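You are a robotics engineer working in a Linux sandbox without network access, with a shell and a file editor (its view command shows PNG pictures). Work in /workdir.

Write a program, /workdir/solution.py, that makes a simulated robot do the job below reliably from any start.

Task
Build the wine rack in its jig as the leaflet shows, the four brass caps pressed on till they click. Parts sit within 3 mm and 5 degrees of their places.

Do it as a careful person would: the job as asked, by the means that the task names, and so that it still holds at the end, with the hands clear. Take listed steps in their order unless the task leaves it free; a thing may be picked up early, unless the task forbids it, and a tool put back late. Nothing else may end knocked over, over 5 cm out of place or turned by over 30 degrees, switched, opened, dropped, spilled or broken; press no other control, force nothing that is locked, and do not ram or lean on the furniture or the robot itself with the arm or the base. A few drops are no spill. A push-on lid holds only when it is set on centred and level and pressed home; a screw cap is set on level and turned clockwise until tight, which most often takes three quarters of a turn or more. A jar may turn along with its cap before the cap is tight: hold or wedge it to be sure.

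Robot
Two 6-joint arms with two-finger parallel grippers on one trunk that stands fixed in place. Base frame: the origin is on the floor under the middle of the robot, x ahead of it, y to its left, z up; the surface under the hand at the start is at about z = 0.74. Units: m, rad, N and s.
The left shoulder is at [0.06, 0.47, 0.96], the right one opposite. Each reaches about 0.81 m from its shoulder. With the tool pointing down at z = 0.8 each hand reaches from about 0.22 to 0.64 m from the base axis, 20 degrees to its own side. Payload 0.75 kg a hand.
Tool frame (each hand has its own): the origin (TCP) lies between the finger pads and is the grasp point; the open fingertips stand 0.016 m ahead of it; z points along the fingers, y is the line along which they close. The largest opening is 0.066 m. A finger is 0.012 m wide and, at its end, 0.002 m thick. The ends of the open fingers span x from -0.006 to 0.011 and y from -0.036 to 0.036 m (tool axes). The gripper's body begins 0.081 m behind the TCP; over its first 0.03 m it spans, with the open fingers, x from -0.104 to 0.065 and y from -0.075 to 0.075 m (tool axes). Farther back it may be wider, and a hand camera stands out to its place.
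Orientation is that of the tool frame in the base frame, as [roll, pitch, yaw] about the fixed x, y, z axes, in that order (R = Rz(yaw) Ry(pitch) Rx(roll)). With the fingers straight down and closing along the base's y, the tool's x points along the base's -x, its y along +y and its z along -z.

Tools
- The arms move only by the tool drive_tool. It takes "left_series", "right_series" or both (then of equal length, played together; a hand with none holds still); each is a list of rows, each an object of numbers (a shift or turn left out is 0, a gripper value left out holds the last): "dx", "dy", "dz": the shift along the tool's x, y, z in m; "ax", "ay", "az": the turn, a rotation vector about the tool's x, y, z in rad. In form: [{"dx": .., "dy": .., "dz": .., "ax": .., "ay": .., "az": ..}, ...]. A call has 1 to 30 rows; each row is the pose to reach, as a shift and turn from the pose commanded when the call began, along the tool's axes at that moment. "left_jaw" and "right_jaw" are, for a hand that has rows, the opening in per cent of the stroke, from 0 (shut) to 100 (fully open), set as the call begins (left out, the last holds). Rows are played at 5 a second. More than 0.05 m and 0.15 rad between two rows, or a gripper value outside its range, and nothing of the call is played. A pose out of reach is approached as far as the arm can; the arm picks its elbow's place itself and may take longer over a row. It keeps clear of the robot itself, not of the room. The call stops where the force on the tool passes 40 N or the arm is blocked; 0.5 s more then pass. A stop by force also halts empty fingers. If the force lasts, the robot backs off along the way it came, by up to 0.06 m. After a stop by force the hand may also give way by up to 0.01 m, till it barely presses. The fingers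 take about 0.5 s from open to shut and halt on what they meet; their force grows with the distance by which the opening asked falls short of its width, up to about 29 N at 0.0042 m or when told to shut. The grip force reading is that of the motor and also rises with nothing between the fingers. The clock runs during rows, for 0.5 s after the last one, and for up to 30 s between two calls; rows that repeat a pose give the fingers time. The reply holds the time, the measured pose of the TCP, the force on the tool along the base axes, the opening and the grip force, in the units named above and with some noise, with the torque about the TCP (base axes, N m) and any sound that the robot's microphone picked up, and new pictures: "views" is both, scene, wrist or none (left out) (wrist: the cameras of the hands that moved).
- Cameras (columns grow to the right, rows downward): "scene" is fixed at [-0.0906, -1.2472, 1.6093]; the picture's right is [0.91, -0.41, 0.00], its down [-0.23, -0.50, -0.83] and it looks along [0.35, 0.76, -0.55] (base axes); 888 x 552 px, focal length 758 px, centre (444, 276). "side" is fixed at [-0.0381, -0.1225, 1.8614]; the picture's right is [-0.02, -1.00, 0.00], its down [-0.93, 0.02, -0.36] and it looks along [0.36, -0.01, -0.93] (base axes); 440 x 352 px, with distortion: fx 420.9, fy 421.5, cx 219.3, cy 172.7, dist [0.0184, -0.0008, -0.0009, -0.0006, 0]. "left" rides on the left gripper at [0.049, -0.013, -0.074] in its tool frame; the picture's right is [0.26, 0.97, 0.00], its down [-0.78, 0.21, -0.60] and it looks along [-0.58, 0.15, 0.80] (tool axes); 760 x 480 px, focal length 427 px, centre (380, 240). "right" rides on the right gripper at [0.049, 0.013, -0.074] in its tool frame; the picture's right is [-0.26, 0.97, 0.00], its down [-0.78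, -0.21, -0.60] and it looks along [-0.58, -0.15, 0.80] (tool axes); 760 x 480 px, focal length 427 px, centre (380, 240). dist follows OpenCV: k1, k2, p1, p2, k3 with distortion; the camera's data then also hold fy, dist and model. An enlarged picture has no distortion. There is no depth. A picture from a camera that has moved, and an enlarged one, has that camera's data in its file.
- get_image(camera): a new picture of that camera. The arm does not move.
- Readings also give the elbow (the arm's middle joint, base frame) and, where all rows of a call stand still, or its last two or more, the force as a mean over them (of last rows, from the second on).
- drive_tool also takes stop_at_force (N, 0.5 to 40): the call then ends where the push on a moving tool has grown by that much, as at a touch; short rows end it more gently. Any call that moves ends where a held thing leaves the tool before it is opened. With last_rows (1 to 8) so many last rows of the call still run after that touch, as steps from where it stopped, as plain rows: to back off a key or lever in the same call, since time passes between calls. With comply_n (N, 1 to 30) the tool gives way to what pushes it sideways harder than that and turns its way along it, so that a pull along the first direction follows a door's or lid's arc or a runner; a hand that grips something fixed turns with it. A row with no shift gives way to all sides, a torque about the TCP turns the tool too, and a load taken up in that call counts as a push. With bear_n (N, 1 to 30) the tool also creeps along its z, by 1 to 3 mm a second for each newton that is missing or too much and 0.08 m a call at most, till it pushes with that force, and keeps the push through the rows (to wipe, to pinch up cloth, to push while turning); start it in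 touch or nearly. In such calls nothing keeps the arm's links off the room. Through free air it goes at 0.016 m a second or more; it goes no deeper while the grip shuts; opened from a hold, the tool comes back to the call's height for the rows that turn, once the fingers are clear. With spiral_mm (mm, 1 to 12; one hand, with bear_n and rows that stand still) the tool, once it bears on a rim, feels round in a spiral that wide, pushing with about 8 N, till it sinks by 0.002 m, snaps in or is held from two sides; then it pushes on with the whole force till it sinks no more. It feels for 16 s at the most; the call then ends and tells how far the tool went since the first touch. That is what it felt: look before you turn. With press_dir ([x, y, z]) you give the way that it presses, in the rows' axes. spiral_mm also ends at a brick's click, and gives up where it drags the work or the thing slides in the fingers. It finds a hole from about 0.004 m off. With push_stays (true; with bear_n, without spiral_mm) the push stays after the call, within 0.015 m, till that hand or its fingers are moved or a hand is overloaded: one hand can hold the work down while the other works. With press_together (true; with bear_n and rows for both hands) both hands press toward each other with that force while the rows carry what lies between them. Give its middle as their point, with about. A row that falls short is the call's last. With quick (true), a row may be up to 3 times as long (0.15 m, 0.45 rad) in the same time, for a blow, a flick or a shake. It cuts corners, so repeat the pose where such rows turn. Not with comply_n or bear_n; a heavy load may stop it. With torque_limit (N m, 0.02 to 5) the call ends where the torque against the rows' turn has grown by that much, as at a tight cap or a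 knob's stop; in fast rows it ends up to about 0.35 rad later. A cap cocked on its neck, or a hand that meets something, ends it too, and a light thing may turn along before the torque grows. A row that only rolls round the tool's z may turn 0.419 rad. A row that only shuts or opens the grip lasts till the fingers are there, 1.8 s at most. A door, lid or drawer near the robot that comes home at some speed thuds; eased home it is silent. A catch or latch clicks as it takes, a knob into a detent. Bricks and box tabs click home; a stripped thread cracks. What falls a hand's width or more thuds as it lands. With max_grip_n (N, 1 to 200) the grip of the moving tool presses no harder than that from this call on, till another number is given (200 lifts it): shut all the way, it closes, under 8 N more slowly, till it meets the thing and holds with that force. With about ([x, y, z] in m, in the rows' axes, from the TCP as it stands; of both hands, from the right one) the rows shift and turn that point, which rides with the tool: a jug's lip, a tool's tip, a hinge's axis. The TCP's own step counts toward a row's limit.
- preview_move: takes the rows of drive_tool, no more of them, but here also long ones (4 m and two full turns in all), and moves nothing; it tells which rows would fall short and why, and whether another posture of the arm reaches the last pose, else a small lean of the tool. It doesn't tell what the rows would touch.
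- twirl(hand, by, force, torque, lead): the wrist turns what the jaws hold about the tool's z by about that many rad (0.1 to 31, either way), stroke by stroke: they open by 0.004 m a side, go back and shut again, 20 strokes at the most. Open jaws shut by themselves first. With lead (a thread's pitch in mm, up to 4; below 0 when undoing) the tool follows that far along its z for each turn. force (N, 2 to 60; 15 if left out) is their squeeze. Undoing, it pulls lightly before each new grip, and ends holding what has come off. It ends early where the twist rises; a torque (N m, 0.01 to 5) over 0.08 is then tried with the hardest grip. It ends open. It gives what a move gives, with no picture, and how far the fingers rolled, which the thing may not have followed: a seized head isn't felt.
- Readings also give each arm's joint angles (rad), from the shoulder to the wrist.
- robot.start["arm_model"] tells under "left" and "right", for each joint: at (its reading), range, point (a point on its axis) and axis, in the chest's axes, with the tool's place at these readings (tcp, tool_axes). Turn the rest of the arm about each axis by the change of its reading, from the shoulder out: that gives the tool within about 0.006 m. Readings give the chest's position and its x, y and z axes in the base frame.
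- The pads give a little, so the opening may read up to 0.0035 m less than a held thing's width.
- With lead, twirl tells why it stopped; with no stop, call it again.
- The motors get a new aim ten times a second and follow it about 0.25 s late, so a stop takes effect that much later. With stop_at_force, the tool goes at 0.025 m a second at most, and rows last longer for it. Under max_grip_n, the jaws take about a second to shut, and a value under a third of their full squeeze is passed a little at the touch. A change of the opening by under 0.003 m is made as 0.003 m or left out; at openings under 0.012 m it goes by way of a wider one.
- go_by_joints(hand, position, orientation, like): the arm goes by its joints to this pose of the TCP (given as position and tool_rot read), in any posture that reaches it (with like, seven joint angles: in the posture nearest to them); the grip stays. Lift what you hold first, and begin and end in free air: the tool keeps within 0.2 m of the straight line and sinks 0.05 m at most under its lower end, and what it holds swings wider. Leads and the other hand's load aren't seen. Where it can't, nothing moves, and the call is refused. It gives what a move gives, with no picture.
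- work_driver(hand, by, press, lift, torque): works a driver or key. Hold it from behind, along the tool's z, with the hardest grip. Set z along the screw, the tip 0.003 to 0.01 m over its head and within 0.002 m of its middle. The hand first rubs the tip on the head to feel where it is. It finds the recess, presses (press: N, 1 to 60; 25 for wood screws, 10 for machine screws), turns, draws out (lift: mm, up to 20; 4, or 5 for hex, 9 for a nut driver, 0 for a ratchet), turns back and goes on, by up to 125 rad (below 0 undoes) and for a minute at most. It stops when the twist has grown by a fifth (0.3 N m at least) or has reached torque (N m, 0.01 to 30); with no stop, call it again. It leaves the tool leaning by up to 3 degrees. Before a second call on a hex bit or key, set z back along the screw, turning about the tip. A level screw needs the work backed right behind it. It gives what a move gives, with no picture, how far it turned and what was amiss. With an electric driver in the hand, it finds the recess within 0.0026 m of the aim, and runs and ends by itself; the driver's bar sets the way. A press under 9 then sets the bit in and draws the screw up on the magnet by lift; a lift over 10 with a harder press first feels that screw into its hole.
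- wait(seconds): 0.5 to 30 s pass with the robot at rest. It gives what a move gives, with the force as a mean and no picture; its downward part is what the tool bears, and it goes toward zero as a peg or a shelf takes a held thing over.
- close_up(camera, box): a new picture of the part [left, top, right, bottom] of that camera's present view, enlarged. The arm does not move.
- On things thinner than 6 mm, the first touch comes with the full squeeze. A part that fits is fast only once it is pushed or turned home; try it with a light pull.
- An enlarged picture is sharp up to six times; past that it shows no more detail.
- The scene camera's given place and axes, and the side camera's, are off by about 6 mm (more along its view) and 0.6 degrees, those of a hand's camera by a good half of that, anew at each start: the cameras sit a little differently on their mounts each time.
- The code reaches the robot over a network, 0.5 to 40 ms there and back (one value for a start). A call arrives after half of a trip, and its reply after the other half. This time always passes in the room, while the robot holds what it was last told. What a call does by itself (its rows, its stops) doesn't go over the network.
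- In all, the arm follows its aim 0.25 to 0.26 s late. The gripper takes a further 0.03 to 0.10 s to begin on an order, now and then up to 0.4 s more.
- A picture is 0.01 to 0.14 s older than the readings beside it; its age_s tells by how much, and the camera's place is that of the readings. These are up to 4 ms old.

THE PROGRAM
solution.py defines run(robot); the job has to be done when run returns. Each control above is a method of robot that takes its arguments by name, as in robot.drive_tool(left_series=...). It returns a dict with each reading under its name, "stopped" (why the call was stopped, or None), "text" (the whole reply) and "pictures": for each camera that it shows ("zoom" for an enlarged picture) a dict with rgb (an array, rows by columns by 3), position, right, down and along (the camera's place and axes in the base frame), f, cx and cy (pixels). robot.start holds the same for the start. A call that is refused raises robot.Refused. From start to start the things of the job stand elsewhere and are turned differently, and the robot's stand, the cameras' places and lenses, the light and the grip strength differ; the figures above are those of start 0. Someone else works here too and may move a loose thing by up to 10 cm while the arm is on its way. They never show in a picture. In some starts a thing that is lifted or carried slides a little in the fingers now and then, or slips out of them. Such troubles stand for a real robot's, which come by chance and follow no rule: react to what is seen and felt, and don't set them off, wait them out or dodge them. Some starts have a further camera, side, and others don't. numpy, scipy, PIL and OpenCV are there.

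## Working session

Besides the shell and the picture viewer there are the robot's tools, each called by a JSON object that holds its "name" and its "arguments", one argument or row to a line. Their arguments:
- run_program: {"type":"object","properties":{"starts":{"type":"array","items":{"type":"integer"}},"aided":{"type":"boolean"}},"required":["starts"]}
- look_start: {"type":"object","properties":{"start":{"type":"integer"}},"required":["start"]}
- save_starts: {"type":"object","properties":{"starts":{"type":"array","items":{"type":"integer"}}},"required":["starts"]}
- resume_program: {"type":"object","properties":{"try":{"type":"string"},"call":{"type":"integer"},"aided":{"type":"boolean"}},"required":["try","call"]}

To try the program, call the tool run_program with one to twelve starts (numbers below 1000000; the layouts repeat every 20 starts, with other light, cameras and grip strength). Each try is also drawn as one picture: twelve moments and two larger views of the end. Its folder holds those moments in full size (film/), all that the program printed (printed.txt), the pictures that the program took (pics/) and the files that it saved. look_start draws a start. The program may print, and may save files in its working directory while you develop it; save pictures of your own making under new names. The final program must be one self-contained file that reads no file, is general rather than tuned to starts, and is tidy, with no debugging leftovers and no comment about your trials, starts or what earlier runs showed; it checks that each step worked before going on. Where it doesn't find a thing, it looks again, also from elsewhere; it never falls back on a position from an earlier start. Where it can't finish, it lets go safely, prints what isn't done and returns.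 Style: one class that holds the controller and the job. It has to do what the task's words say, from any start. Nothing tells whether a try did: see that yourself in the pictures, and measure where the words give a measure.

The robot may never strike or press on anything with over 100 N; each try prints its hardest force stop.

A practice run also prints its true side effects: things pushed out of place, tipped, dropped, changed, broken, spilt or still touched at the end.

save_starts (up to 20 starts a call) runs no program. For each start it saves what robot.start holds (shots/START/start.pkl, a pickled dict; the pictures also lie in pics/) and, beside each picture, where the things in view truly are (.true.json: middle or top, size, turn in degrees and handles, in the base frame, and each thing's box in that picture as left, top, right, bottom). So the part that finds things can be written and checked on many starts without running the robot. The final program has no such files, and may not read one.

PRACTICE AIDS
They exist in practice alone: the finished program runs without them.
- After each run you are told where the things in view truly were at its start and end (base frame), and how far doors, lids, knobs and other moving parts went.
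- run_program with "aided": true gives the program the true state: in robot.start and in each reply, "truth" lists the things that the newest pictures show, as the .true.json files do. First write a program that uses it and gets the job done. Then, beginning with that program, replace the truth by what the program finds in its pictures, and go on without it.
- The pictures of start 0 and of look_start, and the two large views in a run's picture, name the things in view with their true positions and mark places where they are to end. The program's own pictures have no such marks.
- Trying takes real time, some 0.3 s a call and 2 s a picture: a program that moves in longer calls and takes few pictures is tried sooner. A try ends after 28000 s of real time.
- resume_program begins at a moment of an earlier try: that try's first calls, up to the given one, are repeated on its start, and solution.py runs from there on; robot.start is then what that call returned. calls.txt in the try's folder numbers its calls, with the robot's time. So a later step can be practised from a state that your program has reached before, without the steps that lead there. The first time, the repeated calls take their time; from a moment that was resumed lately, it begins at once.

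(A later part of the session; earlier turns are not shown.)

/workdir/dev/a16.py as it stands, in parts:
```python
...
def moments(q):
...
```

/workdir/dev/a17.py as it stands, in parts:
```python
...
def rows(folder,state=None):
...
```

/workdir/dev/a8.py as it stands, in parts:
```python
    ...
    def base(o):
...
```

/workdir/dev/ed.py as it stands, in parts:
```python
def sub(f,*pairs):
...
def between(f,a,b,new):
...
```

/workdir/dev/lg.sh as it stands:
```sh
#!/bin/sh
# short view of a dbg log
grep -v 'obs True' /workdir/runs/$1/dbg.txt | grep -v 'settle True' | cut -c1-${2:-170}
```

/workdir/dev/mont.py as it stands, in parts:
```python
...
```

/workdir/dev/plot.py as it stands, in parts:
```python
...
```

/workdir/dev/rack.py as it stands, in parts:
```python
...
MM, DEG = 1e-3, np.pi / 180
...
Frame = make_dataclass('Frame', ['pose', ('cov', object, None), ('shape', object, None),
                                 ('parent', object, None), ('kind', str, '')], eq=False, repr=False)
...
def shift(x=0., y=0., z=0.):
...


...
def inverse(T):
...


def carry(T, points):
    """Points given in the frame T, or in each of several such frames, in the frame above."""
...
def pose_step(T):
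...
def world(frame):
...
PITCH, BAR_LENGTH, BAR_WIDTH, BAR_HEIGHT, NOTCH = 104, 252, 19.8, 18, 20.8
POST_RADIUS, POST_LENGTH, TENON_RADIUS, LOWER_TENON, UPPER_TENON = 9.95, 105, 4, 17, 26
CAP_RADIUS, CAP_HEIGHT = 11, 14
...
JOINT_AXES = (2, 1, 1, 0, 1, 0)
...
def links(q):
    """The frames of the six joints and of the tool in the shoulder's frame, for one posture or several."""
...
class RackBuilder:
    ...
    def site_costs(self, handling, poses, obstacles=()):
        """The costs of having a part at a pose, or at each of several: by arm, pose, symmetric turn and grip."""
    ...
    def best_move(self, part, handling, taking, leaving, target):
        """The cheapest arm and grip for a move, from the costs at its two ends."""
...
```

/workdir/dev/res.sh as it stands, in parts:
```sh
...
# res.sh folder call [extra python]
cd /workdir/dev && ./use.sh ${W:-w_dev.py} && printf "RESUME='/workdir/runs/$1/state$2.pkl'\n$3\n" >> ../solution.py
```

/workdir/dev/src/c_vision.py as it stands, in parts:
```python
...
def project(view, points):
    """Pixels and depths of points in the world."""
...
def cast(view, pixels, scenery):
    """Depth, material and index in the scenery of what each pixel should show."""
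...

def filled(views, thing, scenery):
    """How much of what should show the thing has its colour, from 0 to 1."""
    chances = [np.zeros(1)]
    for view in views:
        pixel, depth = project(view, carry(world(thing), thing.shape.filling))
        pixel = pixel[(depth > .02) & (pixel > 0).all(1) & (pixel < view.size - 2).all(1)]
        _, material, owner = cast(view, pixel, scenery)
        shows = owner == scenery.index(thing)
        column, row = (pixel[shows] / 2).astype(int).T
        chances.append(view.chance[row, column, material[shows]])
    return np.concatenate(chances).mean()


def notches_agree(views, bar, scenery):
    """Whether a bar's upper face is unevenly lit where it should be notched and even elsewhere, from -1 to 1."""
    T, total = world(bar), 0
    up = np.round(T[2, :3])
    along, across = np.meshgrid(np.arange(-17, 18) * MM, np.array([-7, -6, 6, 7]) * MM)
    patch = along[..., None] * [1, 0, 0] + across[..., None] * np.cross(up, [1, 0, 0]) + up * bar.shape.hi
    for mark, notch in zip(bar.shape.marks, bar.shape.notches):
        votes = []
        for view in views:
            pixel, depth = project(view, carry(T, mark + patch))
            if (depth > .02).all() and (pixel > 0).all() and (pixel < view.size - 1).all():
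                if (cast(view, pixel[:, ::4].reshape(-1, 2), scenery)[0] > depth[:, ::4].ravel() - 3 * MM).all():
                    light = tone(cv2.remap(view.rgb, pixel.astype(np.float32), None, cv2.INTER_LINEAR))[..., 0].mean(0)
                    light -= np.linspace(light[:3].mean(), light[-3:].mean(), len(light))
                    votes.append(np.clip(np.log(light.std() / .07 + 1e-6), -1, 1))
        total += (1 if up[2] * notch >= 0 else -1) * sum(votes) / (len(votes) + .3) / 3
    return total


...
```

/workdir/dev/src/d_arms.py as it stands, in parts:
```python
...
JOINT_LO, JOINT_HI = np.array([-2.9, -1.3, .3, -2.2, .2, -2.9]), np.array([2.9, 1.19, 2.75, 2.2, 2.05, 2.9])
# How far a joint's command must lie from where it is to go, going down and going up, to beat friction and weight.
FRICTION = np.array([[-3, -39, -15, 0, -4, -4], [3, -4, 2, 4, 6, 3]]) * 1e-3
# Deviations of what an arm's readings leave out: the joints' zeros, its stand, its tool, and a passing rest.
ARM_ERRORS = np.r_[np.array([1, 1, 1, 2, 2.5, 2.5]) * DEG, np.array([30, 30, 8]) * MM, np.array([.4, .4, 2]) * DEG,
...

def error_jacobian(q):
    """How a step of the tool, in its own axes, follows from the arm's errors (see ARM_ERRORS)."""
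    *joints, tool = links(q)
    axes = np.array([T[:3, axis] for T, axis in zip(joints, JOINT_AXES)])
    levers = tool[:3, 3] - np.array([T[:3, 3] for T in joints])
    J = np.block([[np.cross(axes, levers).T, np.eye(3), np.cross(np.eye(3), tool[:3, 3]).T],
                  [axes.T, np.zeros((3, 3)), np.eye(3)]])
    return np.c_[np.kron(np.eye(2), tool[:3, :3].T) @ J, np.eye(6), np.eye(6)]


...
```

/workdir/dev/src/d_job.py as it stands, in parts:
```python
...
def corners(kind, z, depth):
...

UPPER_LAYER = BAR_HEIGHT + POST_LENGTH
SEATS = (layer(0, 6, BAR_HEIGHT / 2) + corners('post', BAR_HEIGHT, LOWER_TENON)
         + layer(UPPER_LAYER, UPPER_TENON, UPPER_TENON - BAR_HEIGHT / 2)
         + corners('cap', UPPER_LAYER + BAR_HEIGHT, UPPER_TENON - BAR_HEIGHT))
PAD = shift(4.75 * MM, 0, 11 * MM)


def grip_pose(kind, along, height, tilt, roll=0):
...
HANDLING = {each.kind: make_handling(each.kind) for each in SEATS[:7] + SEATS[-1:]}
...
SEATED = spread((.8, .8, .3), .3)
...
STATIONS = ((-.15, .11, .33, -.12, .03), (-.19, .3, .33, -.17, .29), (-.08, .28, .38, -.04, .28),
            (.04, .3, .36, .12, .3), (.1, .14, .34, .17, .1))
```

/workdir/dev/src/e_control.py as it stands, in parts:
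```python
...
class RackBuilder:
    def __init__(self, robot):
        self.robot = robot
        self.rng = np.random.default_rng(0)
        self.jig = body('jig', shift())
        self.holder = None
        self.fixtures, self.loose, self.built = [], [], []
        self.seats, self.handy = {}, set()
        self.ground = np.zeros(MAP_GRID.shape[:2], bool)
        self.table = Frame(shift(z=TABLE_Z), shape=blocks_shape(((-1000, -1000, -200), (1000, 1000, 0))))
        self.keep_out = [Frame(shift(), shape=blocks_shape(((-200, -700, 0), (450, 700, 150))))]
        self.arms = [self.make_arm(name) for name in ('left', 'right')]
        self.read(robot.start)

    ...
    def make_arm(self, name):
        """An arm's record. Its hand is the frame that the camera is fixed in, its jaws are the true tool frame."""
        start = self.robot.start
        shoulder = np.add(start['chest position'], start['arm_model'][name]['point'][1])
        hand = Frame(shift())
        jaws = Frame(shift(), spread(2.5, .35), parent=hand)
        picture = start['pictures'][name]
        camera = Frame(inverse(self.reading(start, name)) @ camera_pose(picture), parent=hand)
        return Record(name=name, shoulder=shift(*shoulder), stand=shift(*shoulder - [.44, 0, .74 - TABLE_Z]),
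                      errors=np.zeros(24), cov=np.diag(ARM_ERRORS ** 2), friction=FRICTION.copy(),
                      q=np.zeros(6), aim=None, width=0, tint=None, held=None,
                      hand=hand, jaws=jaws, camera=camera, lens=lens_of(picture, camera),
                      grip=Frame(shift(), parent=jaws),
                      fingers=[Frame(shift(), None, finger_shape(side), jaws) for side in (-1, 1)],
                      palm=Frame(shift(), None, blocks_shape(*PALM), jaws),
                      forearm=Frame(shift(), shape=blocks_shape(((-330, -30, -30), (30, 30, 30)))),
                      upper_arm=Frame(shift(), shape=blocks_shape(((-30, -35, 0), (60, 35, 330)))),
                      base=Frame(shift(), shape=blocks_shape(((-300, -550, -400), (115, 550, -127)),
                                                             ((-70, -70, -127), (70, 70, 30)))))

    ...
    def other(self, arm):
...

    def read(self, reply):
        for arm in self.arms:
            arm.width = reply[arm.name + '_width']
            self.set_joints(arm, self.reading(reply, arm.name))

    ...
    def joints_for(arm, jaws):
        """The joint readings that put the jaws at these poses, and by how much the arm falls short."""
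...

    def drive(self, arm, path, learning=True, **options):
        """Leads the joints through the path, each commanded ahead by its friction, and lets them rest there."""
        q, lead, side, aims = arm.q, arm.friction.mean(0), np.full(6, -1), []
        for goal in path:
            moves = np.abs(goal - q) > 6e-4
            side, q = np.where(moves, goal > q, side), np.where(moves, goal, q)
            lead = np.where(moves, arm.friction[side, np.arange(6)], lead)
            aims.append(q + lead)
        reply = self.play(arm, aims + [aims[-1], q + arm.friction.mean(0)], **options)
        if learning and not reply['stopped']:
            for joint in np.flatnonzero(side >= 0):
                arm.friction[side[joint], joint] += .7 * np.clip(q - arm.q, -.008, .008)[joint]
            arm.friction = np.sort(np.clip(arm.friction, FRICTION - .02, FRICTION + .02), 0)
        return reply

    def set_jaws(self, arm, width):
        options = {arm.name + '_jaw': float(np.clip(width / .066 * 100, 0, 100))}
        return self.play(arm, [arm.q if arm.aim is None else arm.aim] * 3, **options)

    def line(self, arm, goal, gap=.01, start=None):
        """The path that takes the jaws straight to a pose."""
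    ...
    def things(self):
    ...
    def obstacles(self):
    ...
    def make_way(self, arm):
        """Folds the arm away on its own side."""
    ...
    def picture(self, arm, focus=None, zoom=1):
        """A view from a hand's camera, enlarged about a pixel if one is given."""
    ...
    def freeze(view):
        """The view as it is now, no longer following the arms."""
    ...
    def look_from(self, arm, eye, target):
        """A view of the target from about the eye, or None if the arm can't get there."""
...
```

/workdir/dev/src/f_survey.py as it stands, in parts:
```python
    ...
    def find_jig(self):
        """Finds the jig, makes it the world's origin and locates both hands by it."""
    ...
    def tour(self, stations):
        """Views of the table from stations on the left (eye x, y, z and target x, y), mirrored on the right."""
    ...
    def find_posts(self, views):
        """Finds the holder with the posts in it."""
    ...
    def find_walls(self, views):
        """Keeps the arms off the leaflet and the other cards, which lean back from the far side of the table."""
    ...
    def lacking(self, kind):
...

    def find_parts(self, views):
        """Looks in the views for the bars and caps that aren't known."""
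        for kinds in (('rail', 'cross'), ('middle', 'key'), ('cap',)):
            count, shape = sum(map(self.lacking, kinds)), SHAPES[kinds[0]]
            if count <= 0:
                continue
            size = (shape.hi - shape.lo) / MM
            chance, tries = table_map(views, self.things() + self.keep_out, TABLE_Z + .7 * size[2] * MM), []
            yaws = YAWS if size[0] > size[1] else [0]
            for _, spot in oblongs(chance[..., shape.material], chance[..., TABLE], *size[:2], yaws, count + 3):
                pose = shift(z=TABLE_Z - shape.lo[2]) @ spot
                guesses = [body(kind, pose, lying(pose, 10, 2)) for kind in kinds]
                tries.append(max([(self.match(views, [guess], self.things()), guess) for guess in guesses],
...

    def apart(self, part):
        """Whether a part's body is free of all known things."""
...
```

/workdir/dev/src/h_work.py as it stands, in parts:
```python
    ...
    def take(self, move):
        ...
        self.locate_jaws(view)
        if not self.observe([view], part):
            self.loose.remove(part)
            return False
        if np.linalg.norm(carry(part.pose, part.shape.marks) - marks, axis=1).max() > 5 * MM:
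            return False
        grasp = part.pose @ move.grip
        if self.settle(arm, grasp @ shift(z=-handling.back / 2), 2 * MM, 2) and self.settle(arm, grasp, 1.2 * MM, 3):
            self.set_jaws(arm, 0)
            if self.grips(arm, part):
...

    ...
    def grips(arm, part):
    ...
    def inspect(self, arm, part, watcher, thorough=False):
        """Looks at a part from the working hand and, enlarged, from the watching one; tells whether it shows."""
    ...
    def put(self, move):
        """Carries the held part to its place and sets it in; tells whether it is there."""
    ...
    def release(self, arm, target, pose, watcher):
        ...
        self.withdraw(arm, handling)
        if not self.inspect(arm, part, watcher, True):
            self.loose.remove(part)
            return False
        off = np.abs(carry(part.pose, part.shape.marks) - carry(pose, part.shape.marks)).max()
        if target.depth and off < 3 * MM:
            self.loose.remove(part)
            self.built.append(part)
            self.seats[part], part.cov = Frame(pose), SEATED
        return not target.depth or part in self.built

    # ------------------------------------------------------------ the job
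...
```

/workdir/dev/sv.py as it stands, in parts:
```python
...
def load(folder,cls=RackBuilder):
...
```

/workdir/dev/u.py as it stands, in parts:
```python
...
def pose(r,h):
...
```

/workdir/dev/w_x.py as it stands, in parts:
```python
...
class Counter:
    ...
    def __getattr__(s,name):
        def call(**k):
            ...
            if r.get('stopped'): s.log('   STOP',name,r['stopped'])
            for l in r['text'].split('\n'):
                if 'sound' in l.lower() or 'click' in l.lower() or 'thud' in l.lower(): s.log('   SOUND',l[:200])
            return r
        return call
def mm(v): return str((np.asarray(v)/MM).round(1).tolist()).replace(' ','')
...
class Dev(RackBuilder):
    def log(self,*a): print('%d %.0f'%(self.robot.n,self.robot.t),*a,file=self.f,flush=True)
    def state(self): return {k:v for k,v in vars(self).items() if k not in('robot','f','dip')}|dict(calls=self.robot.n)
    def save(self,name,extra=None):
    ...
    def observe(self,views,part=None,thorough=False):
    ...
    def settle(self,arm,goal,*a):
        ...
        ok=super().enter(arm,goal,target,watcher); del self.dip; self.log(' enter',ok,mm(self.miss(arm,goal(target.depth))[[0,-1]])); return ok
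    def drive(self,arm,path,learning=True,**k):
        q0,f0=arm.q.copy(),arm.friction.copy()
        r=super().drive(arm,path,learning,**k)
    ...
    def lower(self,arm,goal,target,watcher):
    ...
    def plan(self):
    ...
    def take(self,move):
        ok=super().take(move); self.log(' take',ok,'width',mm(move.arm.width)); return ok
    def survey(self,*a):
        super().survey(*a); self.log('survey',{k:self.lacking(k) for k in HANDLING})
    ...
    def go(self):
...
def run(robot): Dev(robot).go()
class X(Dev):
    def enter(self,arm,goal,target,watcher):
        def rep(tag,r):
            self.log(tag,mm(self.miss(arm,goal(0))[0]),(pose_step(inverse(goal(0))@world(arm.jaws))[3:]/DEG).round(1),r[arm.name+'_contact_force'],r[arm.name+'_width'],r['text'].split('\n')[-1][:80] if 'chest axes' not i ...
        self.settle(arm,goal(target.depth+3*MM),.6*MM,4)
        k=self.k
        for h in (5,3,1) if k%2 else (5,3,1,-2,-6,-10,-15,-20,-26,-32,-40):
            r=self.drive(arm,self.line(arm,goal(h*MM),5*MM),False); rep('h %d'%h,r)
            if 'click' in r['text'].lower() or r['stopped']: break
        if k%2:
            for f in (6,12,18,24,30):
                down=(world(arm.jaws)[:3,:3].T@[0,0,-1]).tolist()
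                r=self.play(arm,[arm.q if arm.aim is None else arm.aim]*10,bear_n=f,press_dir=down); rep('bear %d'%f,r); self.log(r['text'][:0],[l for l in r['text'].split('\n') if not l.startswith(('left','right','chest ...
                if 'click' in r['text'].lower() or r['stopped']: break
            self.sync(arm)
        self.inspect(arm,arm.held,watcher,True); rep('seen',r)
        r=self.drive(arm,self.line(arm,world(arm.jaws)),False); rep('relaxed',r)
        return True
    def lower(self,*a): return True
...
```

```bash
cd /workdir/dev; cat a16.py a17.py; cat > a19.py <<'E'
from a17 import *
def jac(q):
    fr=links(q); p=fr[6][:3,3]
    ax=np.array([T[:3,a] for T,a in zip(fr,JOINT_AXES)]); 
    return np.c_[np.cross(ax,p-np.array([T[:3,3] for T in fr[:6]])),ax]
X=[];Y=[];M=[]
for f in ('017_start1','017_start3','012_start2','014_start2','015_start2'):
    A={a[0]:a for a in pickle.load(open('../runs/'+f+'/all.pkl','rb'))}
    for n,name,q0,path,f0,q1,learning,held,aim in pickle.load(open('../runs/'+f+'/drives.pkl','rb')):
        if aim is None or n not in A: continue
        r=A[n][4]; w=np.r_[r[name+'_contact_force'],r[name+'_wrist_torque']]
        X.append(aim-q1); Y.append(jac(q1)@w); M.append(moments(q1)@[1,.5,.5,.3,1.])
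X,Y,M=map(np.array,(X,Y,M)); print(len(X))
for j in range(6):
    B=np.c_[X[:,j],M[:,j],np.ones(len(X))]
    c=np.linalg.lstsq(B,Y[:,j],rcond=None)[0]; print(j,c.round(2),'res',(Y[:,j]-B@c).std().round(3),'sd y',Y[:,j].std().round(3),'sd x',X[:,j].std().round(4))
E
python a19.py
```

```text
import pickle,sys,glob
from rack import *
from plot import plot
np.set_printoptions(suppress=True,linewidth=200)
def rows_from_all(folder):
    """dead-reckon the commands from a log"""
    A=pickle.load(open(folder+'/all.pkl','rb')); out=[]
    aim={}; q={}
    import os
    for name in ('left','right'):
        sh=shift(.06,.47 if name=='left' else -.47,.96); cmd=None; qq=None
        for n,c,w,k,r,cams in A:
            if c=='go_by_joints' and k['hand']==name: cmd=inverse(sh)@pose_of(k['position'],Rotation.from_euler('xyz',k['orientation']).as_matrix())
            if name+'_position' not in r: continue
            qn=posture(inverse(sh)@RackBuilder.reading(r,name),.6057)[0]
            if name+'_series' in k and cmd is not None:
                P=np.array([cmd@step_pose(np.array([s[x] for x in ('dx','dy','dz','ax','ay','az')])) for s in k[name+'_series']]); cmd=P[-1]
                if r['stopped'] or 'bear_n' in k: cmd=None
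                else: out.append((n,name,qq,posture(P,.6057)[0],qn,r[name+'_contact_force']))
            qq=qn
    return out
def moments(q):
    fr=links(q); ax=[T[:3,a] for T,a in zip(fr,JOINT_AXES)]
    pts=[(1,carry(fr[1],UPPER_ARM*.6)),(2,fr[2][:3,3]),(3,carry(fr[3],[-.12,0,0])),(4,fr[4][:3,3]),(6,carry(fr[6],[0,0,-.11]))]
    return np.array([[np.cross(p-fr[j][:3,3],[0,0,-1])@ax[j]*(l>=j) for l,p in pts] for j in range(6)])
if __name__=='__main__':
  for f in sys.argv[1:]:
    D=pickle.load(open(f+'/drives.pkl','rb'))
    for j in (1,2,4):
      for n,name,q0,path,f0,q1,learn,held,aim in D:
        pass
    S={}
    for n,name,q0,path,f0,q1,learn,held,aim in D:
        if aim is None: continue
        q=q0; side=np.full(6,-1); run=np.zeros(6)
        for g in path:
            m=np.abs(g-q)>6e-4; s=np.where(m,g>q,side); run=np.where(s==side,run,0)+np.where(m,np.abs(g-q),0); side=s; q=np.where(m,g,q)
        M=moments(q1)
        for j in range(6):
            if side[j]>=0 and run[j]>.008 and (learn or side[1]==0): S.setdefault((name,j,side[j]),[]).append((M[j]@[1,.5,.5,.3,1.],(q[j]+f0[side[j],j]-q1[j])*1e3))
    for k in sorted(S):
        a=np.array(S[k])
        if len(a)>3 and k[1] in(1,2,3,4):
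            A=np.c_[np.ones(len(a)),a[:,0]]; c=np.linalg.lstsq(A,a[:,1],rcond=None)[0]
            print(f[-7:],k[0],k[1],int(k[2]),len(a),'range',a[:,0].min().round(2),a[:,0].max().round(2),'coef',c.round(1),'sd',a[:,1].std().round(1),'->',(a[:,1]-A@c).std().round(1))
import pickle,sys,glob
sys.path.insert(0,'..')
import solution as S
from rack import *
from a16 import moments
from plot import plot
from mont import mont
np.set_printoptions(suppress=True,linewidth=200)
def rows(folder,state=None):
    A=pickle.load(open(folder+'/all.pkl','rb')); out=[]
    st=S._U(open(state,'rb')).load()[0] if state else None
    for i,name in enumerate(('left','right')):
        sh=shift(.06,.47 if name=='left' else -.47,.96); cmd=links(st['arms'][i].aim)[6] if st else None; qq=st['arms'][i].q if st else None
        for n,c,w,k,r,cams in A:
            if c=='go_by_joints' and k['hand']==name: cmd=inverse(sh)@pose_of(k['position'],Rotation.from_euler('xyz',k['orientation']).as_matrix())
            if name+'_position' not in r: continue
            qn=posture(inverse(sh)@RackBuilder.reading(r,name),.6057)[0]
            if name+'_series' in k and cmd is not None:
                P=np.array([cmd@step_pose(np.array([s[x] for x in ('dx','dy','dz','ax','ay','az')])) for s in k[name+'_series']]); cmd=P[-1]
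                if r['stopped'] or 'bear_n' in k: cmd=None
                elif len(P)>2: out.append((n,name,qq,posture(P,.6057)[0],qn,r[name+'_contact_force']))
            qq=qn
    return out
if __name__=='__main__':
  R='../runs/'
  sets={'2':rows(R+'013_start2',R+'012_start2/state330.pkl')+rows(R+'015_start2',R+'014_start2/state363.pkl'),'1':rows(R+'017_start1'),'3':rows(R+'017_start3')}
  ims=[]
  for j in range(6):
    im=np.full((400,500,3),255,np.uint8); D=[]
    for s,col in zip(sets,((0,0,0),(0,0,255),(255,0,0))):
      for n,name,q0,aims,q1,f in sets[s]:
        if np.abs(aims[-2]-aims[-3]).max()>1e-4: continue
        sg=np.sign(aims[-2,j]-aims[-1,j])
        if abs(aims[-2,j]-aims[-1,j])<1e-3 or (q1[j]-q0[j])*sg<.004 or q1[2]<.6: continue
        m=moments(q1)[j]@[1,.5,.5,.3,1.]; y=(aims[-2,j]-q1[j])*1e3; D.append((m,sg,y,name=='left',int(s)))
    D=np.array(D); X=np.c_[np.ones(len(D)),D[:,0],D[:,1],D[:,1]*abs(D[:,0])]; w=np.ones(len(D))
    for it in range(10):
        c=np.linalg.lstsq(X*w[:,None],D[:,2]*w,rcond=1e-6)[0]; e=D[:,2]-X@c; w=1/np.sqrt(1+(e/3)**2)
    print(j,len(D),c.round(1),'mad',(1.48*np.median(abs(e))).round(1),'per arm',{(int(s),int(a)):[float(np.median(e[(D[:,3]==a)&(D[:,4]==s)&(D[:,1]==g)]).round(1)) for g in(-1,1)] for s in(1,2,3) for a in(0,1) if ((D[:,3]==a)&(D[:,4]==s)).sum()>12})
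    lo,hi=D[:,0].min(),D[:,0].max()+1e-6
    for m,sg,y,a,s in D: cv2.circle(im,(int(10+(m-lo)/(hi-lo)*480) if j else int(np.random.rand()*480),int(150-y*4)),2 if a else 3,(0,0,255) if sg>0 else (255,0,0),-1 if a else 1)
    cv2.line(im,(0,150),(500,150),(0,0,0)); cv2.line(im,(0,190),(500,190),(200,200,200)); cv2.putText(im,'%d %.2f %.2f'%(j,lo,hi),(5,15),0,.5,(0,0,0)); ims.append(im)
  cv2.imwrite('m1.png',np.vstack([np.hstack(ims[:3]),np.hstack(ims[3:])]))Traceback (most recent call last):
  File "/workdir/dev/a19.py", line 8, in <module>
    A={a[0]:a for a in pickle.load(open('../runs/'+f+'/all.pkl','rb'))}
                                   ~~~~^^^^^^^^^^^^^^^^^^^^^^^^^^^^^^
FileNotFoundError: [Errno 2] No such file or directory: '../runs/012_start2/all.pkl'
```

```bash
cd /workdir/dev; ls ../runs/01[2-7]*/ | grep -v 'jpg\|state' | tr '\n' ' '; cat > a19.py <<'E'
from a17 import *
def jac(q):
    fr=links(q); p=fr[6][:3,3]
    ax=np.array([T[:3,a] for T,a in zip(fr,JOINT_AXES)]); 
    return np.c_[np.cross(ax,p-np.array([T[:3,3] for T in fr[:6]])),ax]
R='../runs/'
for f,st in (('017_start1',None),('017_start3',None),('013_start2','012_start2/state330.pkl'),('015_start2','014_start2/state363.pkl')):
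  X=[];Y=[];M=[]
  A={a[0]:a for a in pickle.load(open(R+f+'/all.pkl','rb'))}
  for n,name,q0,aims,q1,F in rows(R+f,st and R+st):
        r=A[n][4]; w=np.r_[r[name+'_contact_force'],r[name+'_wrist_torque']]
        if q1[2]<.7: continue
        X.append(aims[-1]-q1); Y.append(jac(q1)@w); M.append(moments(q1)@[1,.5,.5,.3,1.])
  X,Y,M=map(np.array,(X,Y,M)); print(f,len(X))
  for j in range(6):
    B=np.c_[X[:,j],M[:,j],np.ones(len(X))]
    c=np.linalg.lstsq(B,Y[:,j],rcond=1e-6)[0]; print(j,c.round(2),'res',(Y[:,j]-B@c).std().round(3),'sd y',Y[:,j].std().round(3),'sd x',X[:,j].std().round(4))
E
python a19.py
```

```text
../runs/012_start1/: calls.txt dbg.txt film film.png pics printed.txt solution.py  ../runs/012_start2/: calls.txt dbg.txt film film.png pics printed.txt solution.py  ../runs/013_start2/: all.pkl calls.txt dbg.txt film film.png pics printed.txt solution.py  ../runs/014_start2/: all.pkl calls.txt dbg.txt film film.png pics printed.txt solution.py  ../runs/015_start2/: all.pkl calls.txt dbg.txt film film.png pics printed.txt solution.py  ../runs/016_start2/: all.pkl calls.txt dbg.txt drives.pkl film film.png pics printed.txt solution.py  ../runs/017_start1/: all.pkl calls.txt dbg.txt drives.pkl film film.png pics printed.txt solution.py  ../runs/017_start3/: all.pkl calls.txt dbg.txt drives.pkl film film.png pics printed.txt solution.py 017_start1 41
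0 [-61.62   0.    -0.07] res 0.67 sd y 0.693 sd x 0.0029
1 [-66.52  -0.78  -0.5 ] res 1.177 sd y 1.33 sd x 0.0103
2 [-118.34   -8.61    3.32] res 2.137 sd y 2.281 sd x 0.0056
3 [-8.71 -0.44  0.01] res 0.2 sd y 0.21 sd x 0.0078
4 [-20.26  -8.36   0.01] res 1.382 sd y 1.407 sd x 0.005
5 [ 1.34  0.   -0.01] res 0.048 sd y 0.049 sd x 0.0074
017_start3 44
0 [11.34  0.   -0.03] res 0.683 sd y 0.683 sd x 0.0017
1 [-121.42   -0.58   -1.6 ] res 1.366 sd y 1.733 sd x 0.0093
2 [-72.81   7.04  -3.09] res 2.75 sd y 2.852 sd x 0.0079
3 [ 1.28 -0.59 -0.01] res 0.307 sd y 0.308 sd x 0.0071
4 [-118.42    6.53   -0.03] res 1.395 sd y 1.627 sd x 0.0061
5 [-2.94  0.   -0.  ] res 0.056 sd y 0.059 sd x 0.007
013_start2 131
0 [-39.83   0.     0.11] res 0.787 sd y 0.788 sd x 0.0013
1 [-36.07   0.47  -0.63] res 1.29 sd y 1.322 sd x 0.0067
2 [-172.47   -2.24    0.01] res 2.409 sd y 2.533 sd x 0.0045
3 [-43.38   0.69  -0.03] res 0.272 sd y 0.303 sd x 0.0029
4 [-153.56   -7.5     0.23] res 1.431 sd y 1.544 sd x 0.0039
5 [-3.61  0.   -0.01] res 0.042 sd y 0.043 sd x 0.0031
015_start2 174
0 [-4.43  0.    0.05] res 0.755 sd y 0.755 sd x 0.0017
1 [-16.84   0.65  -0.74] res 1.493 sd y 1.515 sd x 0.0099
2 [-291.75   -0.02   -1.75] res 2.16 sd y 2.872 sd x 0.0065
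3 [-7.1  -0.47 -0.02] res 0.27 sd y 0.271 sd x 0.0044
4 [ 6.43  0.24 -0.18] res 1.846 sd y 1.846 sd x 0.0039
5 [-3.3  0.   0. ] res 0.045 sd y 0.048 sd x 0.0044
```

```bash
cd /workdir/dev; python - <<'E'
import pickle
A=pickle.load(open('../runs/017_start1/all.pkl','rb'))
for a in A:
    if a[0] in (62,):
        print({k:v for k,v in a[4].items() if k!='text'}); print(a[4]['text'][-300:])
E
cat ../runs/017_start1/printed.txt | tail -20; dev=1; ./lg.sh 015_start2 150 | tail -50
```

```text
{'stopped': None, 'time': 122.4, 'left_position': [0.6463, 0.1278, 0.9648], 'left_tool_rot': [2.053, -0.511, -0.141], 'left_contact_force': [-1.2, 0.2, 0.3], 'left_wrist_torque': [0.02, 0.0, -0.01], 'left_width': 0.066, 'left_grip_force': 0.1, 'left_joint angles': [0.278, 1.04, 0.0, 0.579, 1.143, 1.197, 2.691], 'left_elbow': [0.3381, 0.3908, 1.0601], 'right_position': [0.6465, 0.0024, 0.9052], 'right_tool_rot': [-2.985, 0.904, -2.4], 'right_contact_force': [16.3, 14.6, 12.3], 'right_wrist_torque': [-0.2, 0.22, -0.09], 'right_width': 0.0203, 'right_grip_force': 33.0, 'right_joint angles': [0.714, 1.133, 0.0, 0.459, -0.225, 0.656, 0.162], 'right_elbow': [0.2839, -0.276, 1.033], "right joints allow a turn about the tool's z of": [2.793, -3.142], 'chest position': [-0.0001, 0.0, 0.9602], 'chest axes': [[1.0, 0.0, 0.0003], [0.0, 1.0, 0.0], [-0.0003, 0.0, 1.0]], 'heard': 'snap'}
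e: 33.0
right_joint angles: [0.714, 1.133, 0.0, 0.459, -0.225, 0.656, 0.162]
right_elbow: [0.2839, -0.276, 1.033]
right joints allow a turn about the tool's z of: [2.793, -3.142]
chest position: [-0.0001, 0.0, 0.9602]
chest axes: [[1.0, 0.0, 0.0003], [0.0, 1.0, 0.0], [-0.0003, 0.0, 1.0]]
heard: snap
built 0
524 848   dip [[-0.1,0.4,-6.2],[-0.0,0.4,-6.3]]
525 850   dip [[-0.3,-0.2,5.0],[-0.1,-0.2,5.0]]
527 850  enter True [[0.0,-0.3,4.9],[-0.1,-0.3,5.1]]
530 854  lower True [[-0.1,-0.4,-0.3],[0.2,-0.4,0.3]]
534 859  release True [[-0.0,-0.2,0.1],[0.0,-0.2,-0.0]]
534 859 PLAN 12 cross left cost 0.1 tilt 6 roll 0 at [20.0,-0.0,-0.5] from [-19.4,323.7,-0.3] to [0.0,104.0,132.0] 1.2s
545 881  take True width 19.2
548 893  watcher True [-196.1,-158.2,143.1] 0.4s
554 896   dip [[-0.4,1.0,-5.8],[-0.4,1.6,-6.5]]
555 900   dip [[0.6,-0.6,5.8],[0.6,0.6,6.1]]
557 900  enter True [[0.6,-0.5,5.9],[0.6,0.4,5.9]]
560 903  lower True [[0.5,-0.4,0.1],[0.5,0.4,-0.6]]
564 908  release True [[-0.1,0.3,-0.1],[-0.1,0.3,0.3]]
564 908 PLAN 13 cross right cost 0.0 tilt 6 roll 0 at [-20.0,0.0,-0.5] from [-6.6,-301.2,0.2] to [0.0,-104.0,132.0] 0.4s
572 922  take True width 19.2
577 940  watcher True [99.7,191.4,191.1] 0.4s
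582 942   dip [[-0.5,-0.2,-4.9],[-0.5,-0.6,-4.9]]
583 945   dip [[-0.6,-0.5,5.7],[-0.6,-0.0,5.9]]
585 945  enter True [[-1.0,-0.3,5.7],[-1.0,-0.1,5.8]]
588 949  lower True [[-0.3,-0.4,-0.6],[-0.3,0.6,-0.7]]
592 954  release True [[0.6,-0.5,0.0],[0.6,-0.4,-0.2]]
592 954 PLAN 14 middle right cost 0.1 tilt 24 roll 0 at [-20.0,0.0,0.6] from [80.9,-301.2,-0.2] to [0.0,0.0,132.0] 0.7s
603 973  take True width 19.2
609 1000  watcher True [67.0,165.8,161.4] 0.3s
615 1004   dip [[0.8,-0.2,-3.0],[0.8,1.2,-1.8]]
616 1008   dip [[0.4,0.4,5.1],[0.4,0.8,5.4]]
618 1008  enter True [[0.1,0.3,4.9],[0.1,-0.7,5.5]]
621 1011  lower True [[-0.1,0.1,-0.4],[-0.1,0.1,-0.1]]
625 1017  release True [[-0.0,-0.3,-0.2],[-0.0,0.0,-0.0]]
625 1017 PLAN 15 key right cost 0.1 tilt 12 roll 0 at [-20.0,0.0,-0.1] from [121.2,-282.6,-0.1] to [0.0,0.0,132.0] 0.4s
636 1044  take True width 19.2
640 1059  watcher True [-204.2,44.4,118.9] 0.4s
645 1061   dip [[0.0,0.2,-5.2],[0.2,0.2,-5.3]]
646 1064   dip [[-1.5,-1.0,1.3],[-2.0,-1.0,-0.0]]
647 1065   dip [[2.2,1.8,6.1],[1.3,1.8,6.9]]
649 1065  enter True [[0.4,0.3,6.1],[0.6,0.3,5.7]]
652 1068  lower True [[0.0,0.2,-0.7],[0.5,0.2,-1.3]]
656 1073  release True [[0.1,-0.8,-0.0],[-0.4,-0.8,0.0]]
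656 1073 Traceback (most recent call last):
  File "solution.py", line 1575, in go
    try: self.build() if RESUME else self.run()
         ~~~~~~~~~~^^
  File "solution.py", line 1471, in build
    move = self.plan()
  File "solution.py", line 1559, in plan
    if len(self.built)>=UNTIL: raise SystemError('until')
                               ^^^^^^^^^^^^^^^^^^^^^^^^^^
SystemError: until

656 1073 END built 16 cpu 96
```

```bash
cd /workdir/dev; python - <<'E'
from ed import *
between('d_arms.py',"# How far a joint's command must lie","# Deviations of what",
'''# What the soft joints lose to weight and to friction (rad), as a constant and for each kg m that they bear.
SAG = np.array([[0, -4.6, -5, -.9, .2, .4], [0, -18.3, -6.2, -83, -53, 0]]) * 1e-3
FRICTION = np.array([[2.2, 10.1, 7.7, 3.1, 3.3, 3.6], [0, 11.2, 0, 0, 0, 0]]) * 1e-3
STIFFNESS = np.array([200, 280, 340, 60, 110, 60])
''')
sub('d_arms.py',("def error_jacobian(q):",'''def rises(frames, point):
    """How fast a point of the arm rises with each joint."""
    return np.array([np.cross(T[:3, axis], point - T[:3, 3])[2] for T, axis in zip(frames, JOINT_AXES)])


def leads(q):
    """How far each joint's command must lie from where it is to go, going down and going up."""
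    frames = links(q)
    moment = -(1.3 * rises(frames, frames[2][:3, 3]) * [1, 1, 0, 0, 0, 0] + .6 * rises(frames, frames[4][:3, 3])
               + rises(frames, carry(frames[6], [0, 0, -.11])))
    return SAG[0] + SAG[1] * moment + [[-1], [1]] * (FRICTION[0] + FRICTION[1] * np.abs(moment))


def error_jacobian(q):'''))
between('e_control.py',"    def drive(self","    def set_jaws",
'''    def drive(self, arm, path, learning=True, **options):
        """Leads the joints through the path, each commanded ahead by its friction, and lets them rest there."""
        q, side, aims = arm.q, np.full(6, -1), []
        for goal in path:
            moves = np.abs(goal - q) > 6e-4
            side, q = np.where(moves, goal > q, side), np.where(moves, goal, q)
            lead = leads(q) + arm.leads
            aims.append(q + np.where(side < 0, lead.mean(0), lead[side, np.arange(6)]))
        reply = self.play(arm, aims + [aims[-1], q + lead.mean(0)], **options)
        if learning and not reply['stopped']:
            for joint in np.flatnonzero(side >= 0):
                lead[side[joint], joint] += .6 * np.clip(q - arm.q, -.008, .008)[joint]
            arm.leads = np.clip(np.sort(lead, 0) - leads(q), -.02, .02)
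        return reply

''')
sub('e_control.py',("friction=FRICTION.copy()","leads=np.zeros((2, 6))"),
("    def read(self, reply):\n","    def read(self, reply):\n        self.clicks += any(word in (reply.get('heard') or '') for word in ('snap', 'click'))\n"),
("self.seats, self.handy = {}, set()\n","self.seats, self.handy, self.trail, self.clicks = {}, set(), [], 0\n"))
sub('d_job.py',("         + corners('cap', UPPER_LAYER + BAR_HEIGHT, UPPER_TENON - BAR_HEIGHT))\n",
"         + corners('cap', UPPER_LAYER + BAR_HEIGHT + PROUD, UPPER_TENON - BAR_HEIGHT - PROUD))\n"),
("UPPER_LAYER = BAR_HEIGHT + POST_LENGTH\n","UPPER_LAYER = BAR_HEIGHT + POST_LENGTH\nPROUD = 2  # How far a cap stands up till it is pressed.\n"),
("PAD = shift(4.75 * MM, 0, 11 * MM)\n","PAD = shift(4.75 * MM, 0, 11 * MM)\nFINGERTIP = np.array([[-.3, 0, 16], [9.8, 0, 16]]) * MM\n"))

sub('h_work.py',('''        if not self.observe([view], part):
            self.loose.remove(part)
            return False
        if np.linalg.norm(carry(part.pose, part.shape.marks) - marks, axis=1).max() > 5 * MM:
            return False
''','''        if not (self.observe([view], part) and self.apart(part)):
            return self.lose(part)
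        if np.linalg.norm(carry(part.pose, part.shape.marks) - marks, axis=1).max() > 5 * MM:
            self.handy.discard(part.kind)
            return False
'''),
("self.settle(arm, grasp, 1.2 * MM, 3):\n","self.settle(arm, grasp, 1.2 * MM, 4):\n            move.origin = part.pose\n"),
('''        if not self.inspect(arm, part, watcher, True):
            self.loose.remove(part)
            return False
''','''        if not self.inspect(arm, part, watcher, True):
            return self.lose(part)
'''),
('''        if target.depth and off < 3 * MM:
            self.loose.remove(part)
            self.built.append(part)
            self.seats[part], part.cov = Frame(pose), SEATED
        return not target.depth or part in self.built
''','''        if target is not SEATS[len(self.built)]:
            return True
        if off > 3 * MM:
            return False
        self.loose.remove(part)
        self.built.append(part)
        self.seats[part], part.cov = Frame(pose), SEATED
        return True

    def press(self, arm, cap):
        """Presses a cap home with the shut fingertips; tells whether it clicked."""
        start, clicks = world(arm.jaws), self.clicks
        tip = FINGERTIP[carry(start, FINGERTIP)[:, 2].argmin()]
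        self.set_jaws(arm, 0)
        for _ in range(3):
            goal = shift(*carry(cap.pose, [0, 0, CAP_HEIGHT * MM]) - carry(start, tip)) @ start
            if self.settle(arm, shift(z=5 * MM) @ goal, 1 * MM, 4):
                self.drive(arm, self.line(arm, shift(z=-1 * MM) @ goal, 3 * MM), False)
                self.push(arm, goal, tip)
            self.drive(arm, self.line(arm, shift(z=8 * MM) @ goal), False)
            self.drive(arm, self.line(arm, start), False)
            if self.clicks > clicks:
                self.seats[cap].pose = cap.pose = shift(z=-PROUD * MM) @ self.seats[cap].pose
                return True
            self.observe([self.picture(arm)], cap)
        return False

    def push(self, arm, goal, tip):
        """Bears straight down with a fingertip, harder and harder, till there is a click or the tip strays."""
        clicks, slack = self.clicks, np.zeros(6)
        for force in range(6, 36, 3):
            miss = carry(goal, tip) - carry(world(arm.jaws), tip)
            if self.clicks > clicks or np.hypot(*miss[:2]) > 6 * MM or miss[2] > 10 * MM:
                break
            q = self.joints_for(arm, shift(z=-miss[2]) @ goal)[0]
            frames, lead = links(q), leads(q) + arm.leads
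            give = -force * rises(frames, carry(frames[6], tip)) / STIFFNESS
            slack += .7 * (q - arm.q)
            aim = q + slack + give + lead.mean(0) + np.tanh(give / .004) * (lead[1] - lead[0]) / 2
            if self.play(arm, [aim] * 3)['stopped']:
                break

    def lose(self, part):
        """Gives a part up for lost, keeping in mind where it was last."""
        self.trail.append(world(part)[:3, 3])
        self.handy.discard(part.kind)
        self.loose = [each for each in self.loose if each is not part]
        for arm in self.arms:
            arm.held = None if arm.held is part else arm.held
        return False
'''))
between('h_work.py',"    def survey(self",None,
'''    def survey(self, views):
        if self.holder is None:
            self.find_posts(views)
            self.find_walls(views)
        self.forget_gone(views)
        self.find_parts(views)

    def look_about(self, place):
        """Views of the surroundings of a place from the nearer arm."""
        arm = min(self.arms, key=lambda each: np.linalg.norm(each.base.pose[:3, 3] - place))
        self.make_way(self.other(arm))
        views = []
        for offset in ((-.1, -.07), (-.1, .07), (-.02, 0)):
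            view = self.look_from(arm, np.r_[place[:2] + offset, .36], np.r_[place[:2], 0])
            if view:
                self.observe([view])
                views.append(self.freeze(view))
        return views

    def seek(self):
        """Looks for the parts that aren't known: first about where they were last, then all over the table."""
        views = []
        while self.trail:
            views += self.look_about(self.trail.pop())
        if views:
            self.survey(views)
        if any(self.lacking(kind) > 0 for kind in HANDLING):
            self.survey(views + self.tour(STATIONS))

    def step(self):
        """Makes the next move; tells whether it worked."""
        move, clicks = self.plan(), self.clicks
        if move is None:
            return False
        arm, part = move.arm, move.part
        if self.take(move) and self.put(move):
            if part in self.built and part.kind == 'cap' and self.clicks == clicks and not self.press(arm, part):
                self.unpressed += 1
            return True
        if arm.held and self.grips(arm, part):
            depth = LOWER_TENON * MM if part.kind == 'post' else 0
            self.put(Record(arm=arm, target=Record(kind=part.kind, pose=move.origin, depth=depth)))
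        if arm.held and not self.grips(arm, part):
            self.lose(part)
        return False

    def build(self):
        setbacks = 0
        while len(self.built) < len(SEATS):
            if self.trail or any(self.lacking(kind) > 0 for kind in HANDLING):
                self.seek()
            setbacks = 0 if self.step() else setbacks + 1
            if setbacks > 4 or any(arm.held for arm in self.arms):
                raise RuntimeError('a step failed')

    def run(self):
        self.find_jig()
        self.build()
        for arm in self.arms:
            self.make_way(arm)
''')
sub('e_control.py',("self.seats, self.handy, self.trail, self.clicks = {}, set(), [], 0\n","self.seats, self.handy, self.trail = {}, set(), []\n        self.clicks = self.unpressed = 0\n"))
sub('f_survey.py',("    def find_parts(self",'''    def forget_gone(self, views):
        """Forgets the loose parts whose places the views show bare."""
        for part in list(self.loose):
            chances = colours_at(views, part, self.things())
            if len(chances) > 12 and chances.mean() < .2:
                self.loose.remove(part)
                self.handy.discard(part.kind)

    def find_parts(self'''))
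between('c_vision.py',"def filled(","def notches_agree",
'''def colours_at(views, thing, scenery):
    """For points of a thing that should show in the views, the probability that they have its colour."""
    chances = [np.zeros(1)]
    for view in views:
        pixel, depth = project(view, carry(world(thing), thing.shape.filling))
        pixel = pixel[(depth > .02) & (pixel > 0).all(1) & (pixel < view.size - 2).all(1)]
        _, material, owner = cast(view, pixel, scenery)
        shows = owner == scenery.index(thing)
        column, row = (pixel[shows] / 2).astype(int).T
        chances.append(view.chance[row, column, material[shows]])
    return np.concatenate(chances)


def filled(views, thing, scenery):
    return colours_at(views, thing, scenery).mean()


''')
s=open('w_dev.py').read()
s=s.replace("""            for l in r['text'].split('\\n'):
                if 'sound' in l.lower() or 'click' in l.lower() or 'thud' in l.lower(): s.log('   SOUND',l[:200])
""","""            if r.get('heard'): s.log('   HEARD',r['heard'])
""").replace("arm.friction.copy()","arm.leads.copy()")
s=s.replace("    def survey(self,*a):","""    def push(self,arm,goal,tip):
        self.pushing=lambda r:self.log('  push',mm(carry(goal,tip)-carry(world(arm.jaws),tip)),(pose_step(inverse(goal)@world(arm.jaws))[3:]/DEG).round(1).tolist(),r[arm.name+'_contact_force'],((arm.aim-arm.q-(leads(arm.q)+arm.leads).mean(0))*1e3).round().astype(int).tolist() if arm.aim is not None else '')
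        f=links(arm.q); self.log('  levers',rises(f,carry(f[6],tip)).round(2).tolist())
        super().push(arm,goal,tip); del self.pushing
    def play(self,*a,**k):
        r=super().play(*a,**k)
        if hasattr(self,'pushing'): self.pushing(r)
        return r
    def press(self,arm,cap):
        ok=super().press(arm,cap); self.log(' press',ok); return ok
    def lose(self,part):
        self.log(' LOSE',part.kind,mm(world(part)[:3,3])); return super().lose(part)
    def survey(self,views):
        if self.built or self.loose: self.save('views%d.pkl'%self.robot.n,[Record(**{**vars(v),'chance':None,'rgb':cv2.imencode('.jpg',v.rgb.astype(np.uint8),[1,97])[1]}) for v in views])
        super().survey(views); self.log('survey',[k for k in HANDLING if self.lacking(k)])
    def survey0(self,*a):""")
s=s.replace("not in('robot','f','dip')","not in('robot','f','dip','pushing')")
open('w_dev.py','w').write(s)
x=s+'''class X(Dev):
    def place_for(self,target): return self.post.pose@shift(z=125*MM)
    def build(self):
        self.seek()
        posts=[p for p in self.loose if p.kind=='post']; caps=[p for p in self.loose if p.kind=='cap']; h=HANDLING['cap']
        for self.k,self.post in enumerate(posts):
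            self.post.pose=shift(*self.post.pose[:3,3])
            t=Record(kind='cap',pose=self.place_for(None),depth=6*MM); SEATS[len(self.built)]=t
            obs=self.obstacles()
            m=min([self.best_move(c,h,self.site_costs(h,c.pose,[o for o in obs if o is not c]),self.site_costs(h,t.pose,obs),t) for c in caps],key=lambda m:m.cost)
            self.log('MOVE',m.cost,m.arm.name)
            if m.cost>50: continue
            caps.remove(m.part)
            if (self.take(m) or self.take(m)) and self.put(m): self.press(m.arm,m.part)
            if m.arm.held: break
def run(robot): X(robot).go()
'''
open('w_x.py','w').write(x)
E
./use.sh w_x.py && python -c "
import sys; sys.path.insert(0,'..'); import solution"
```

```text
(no output)
```

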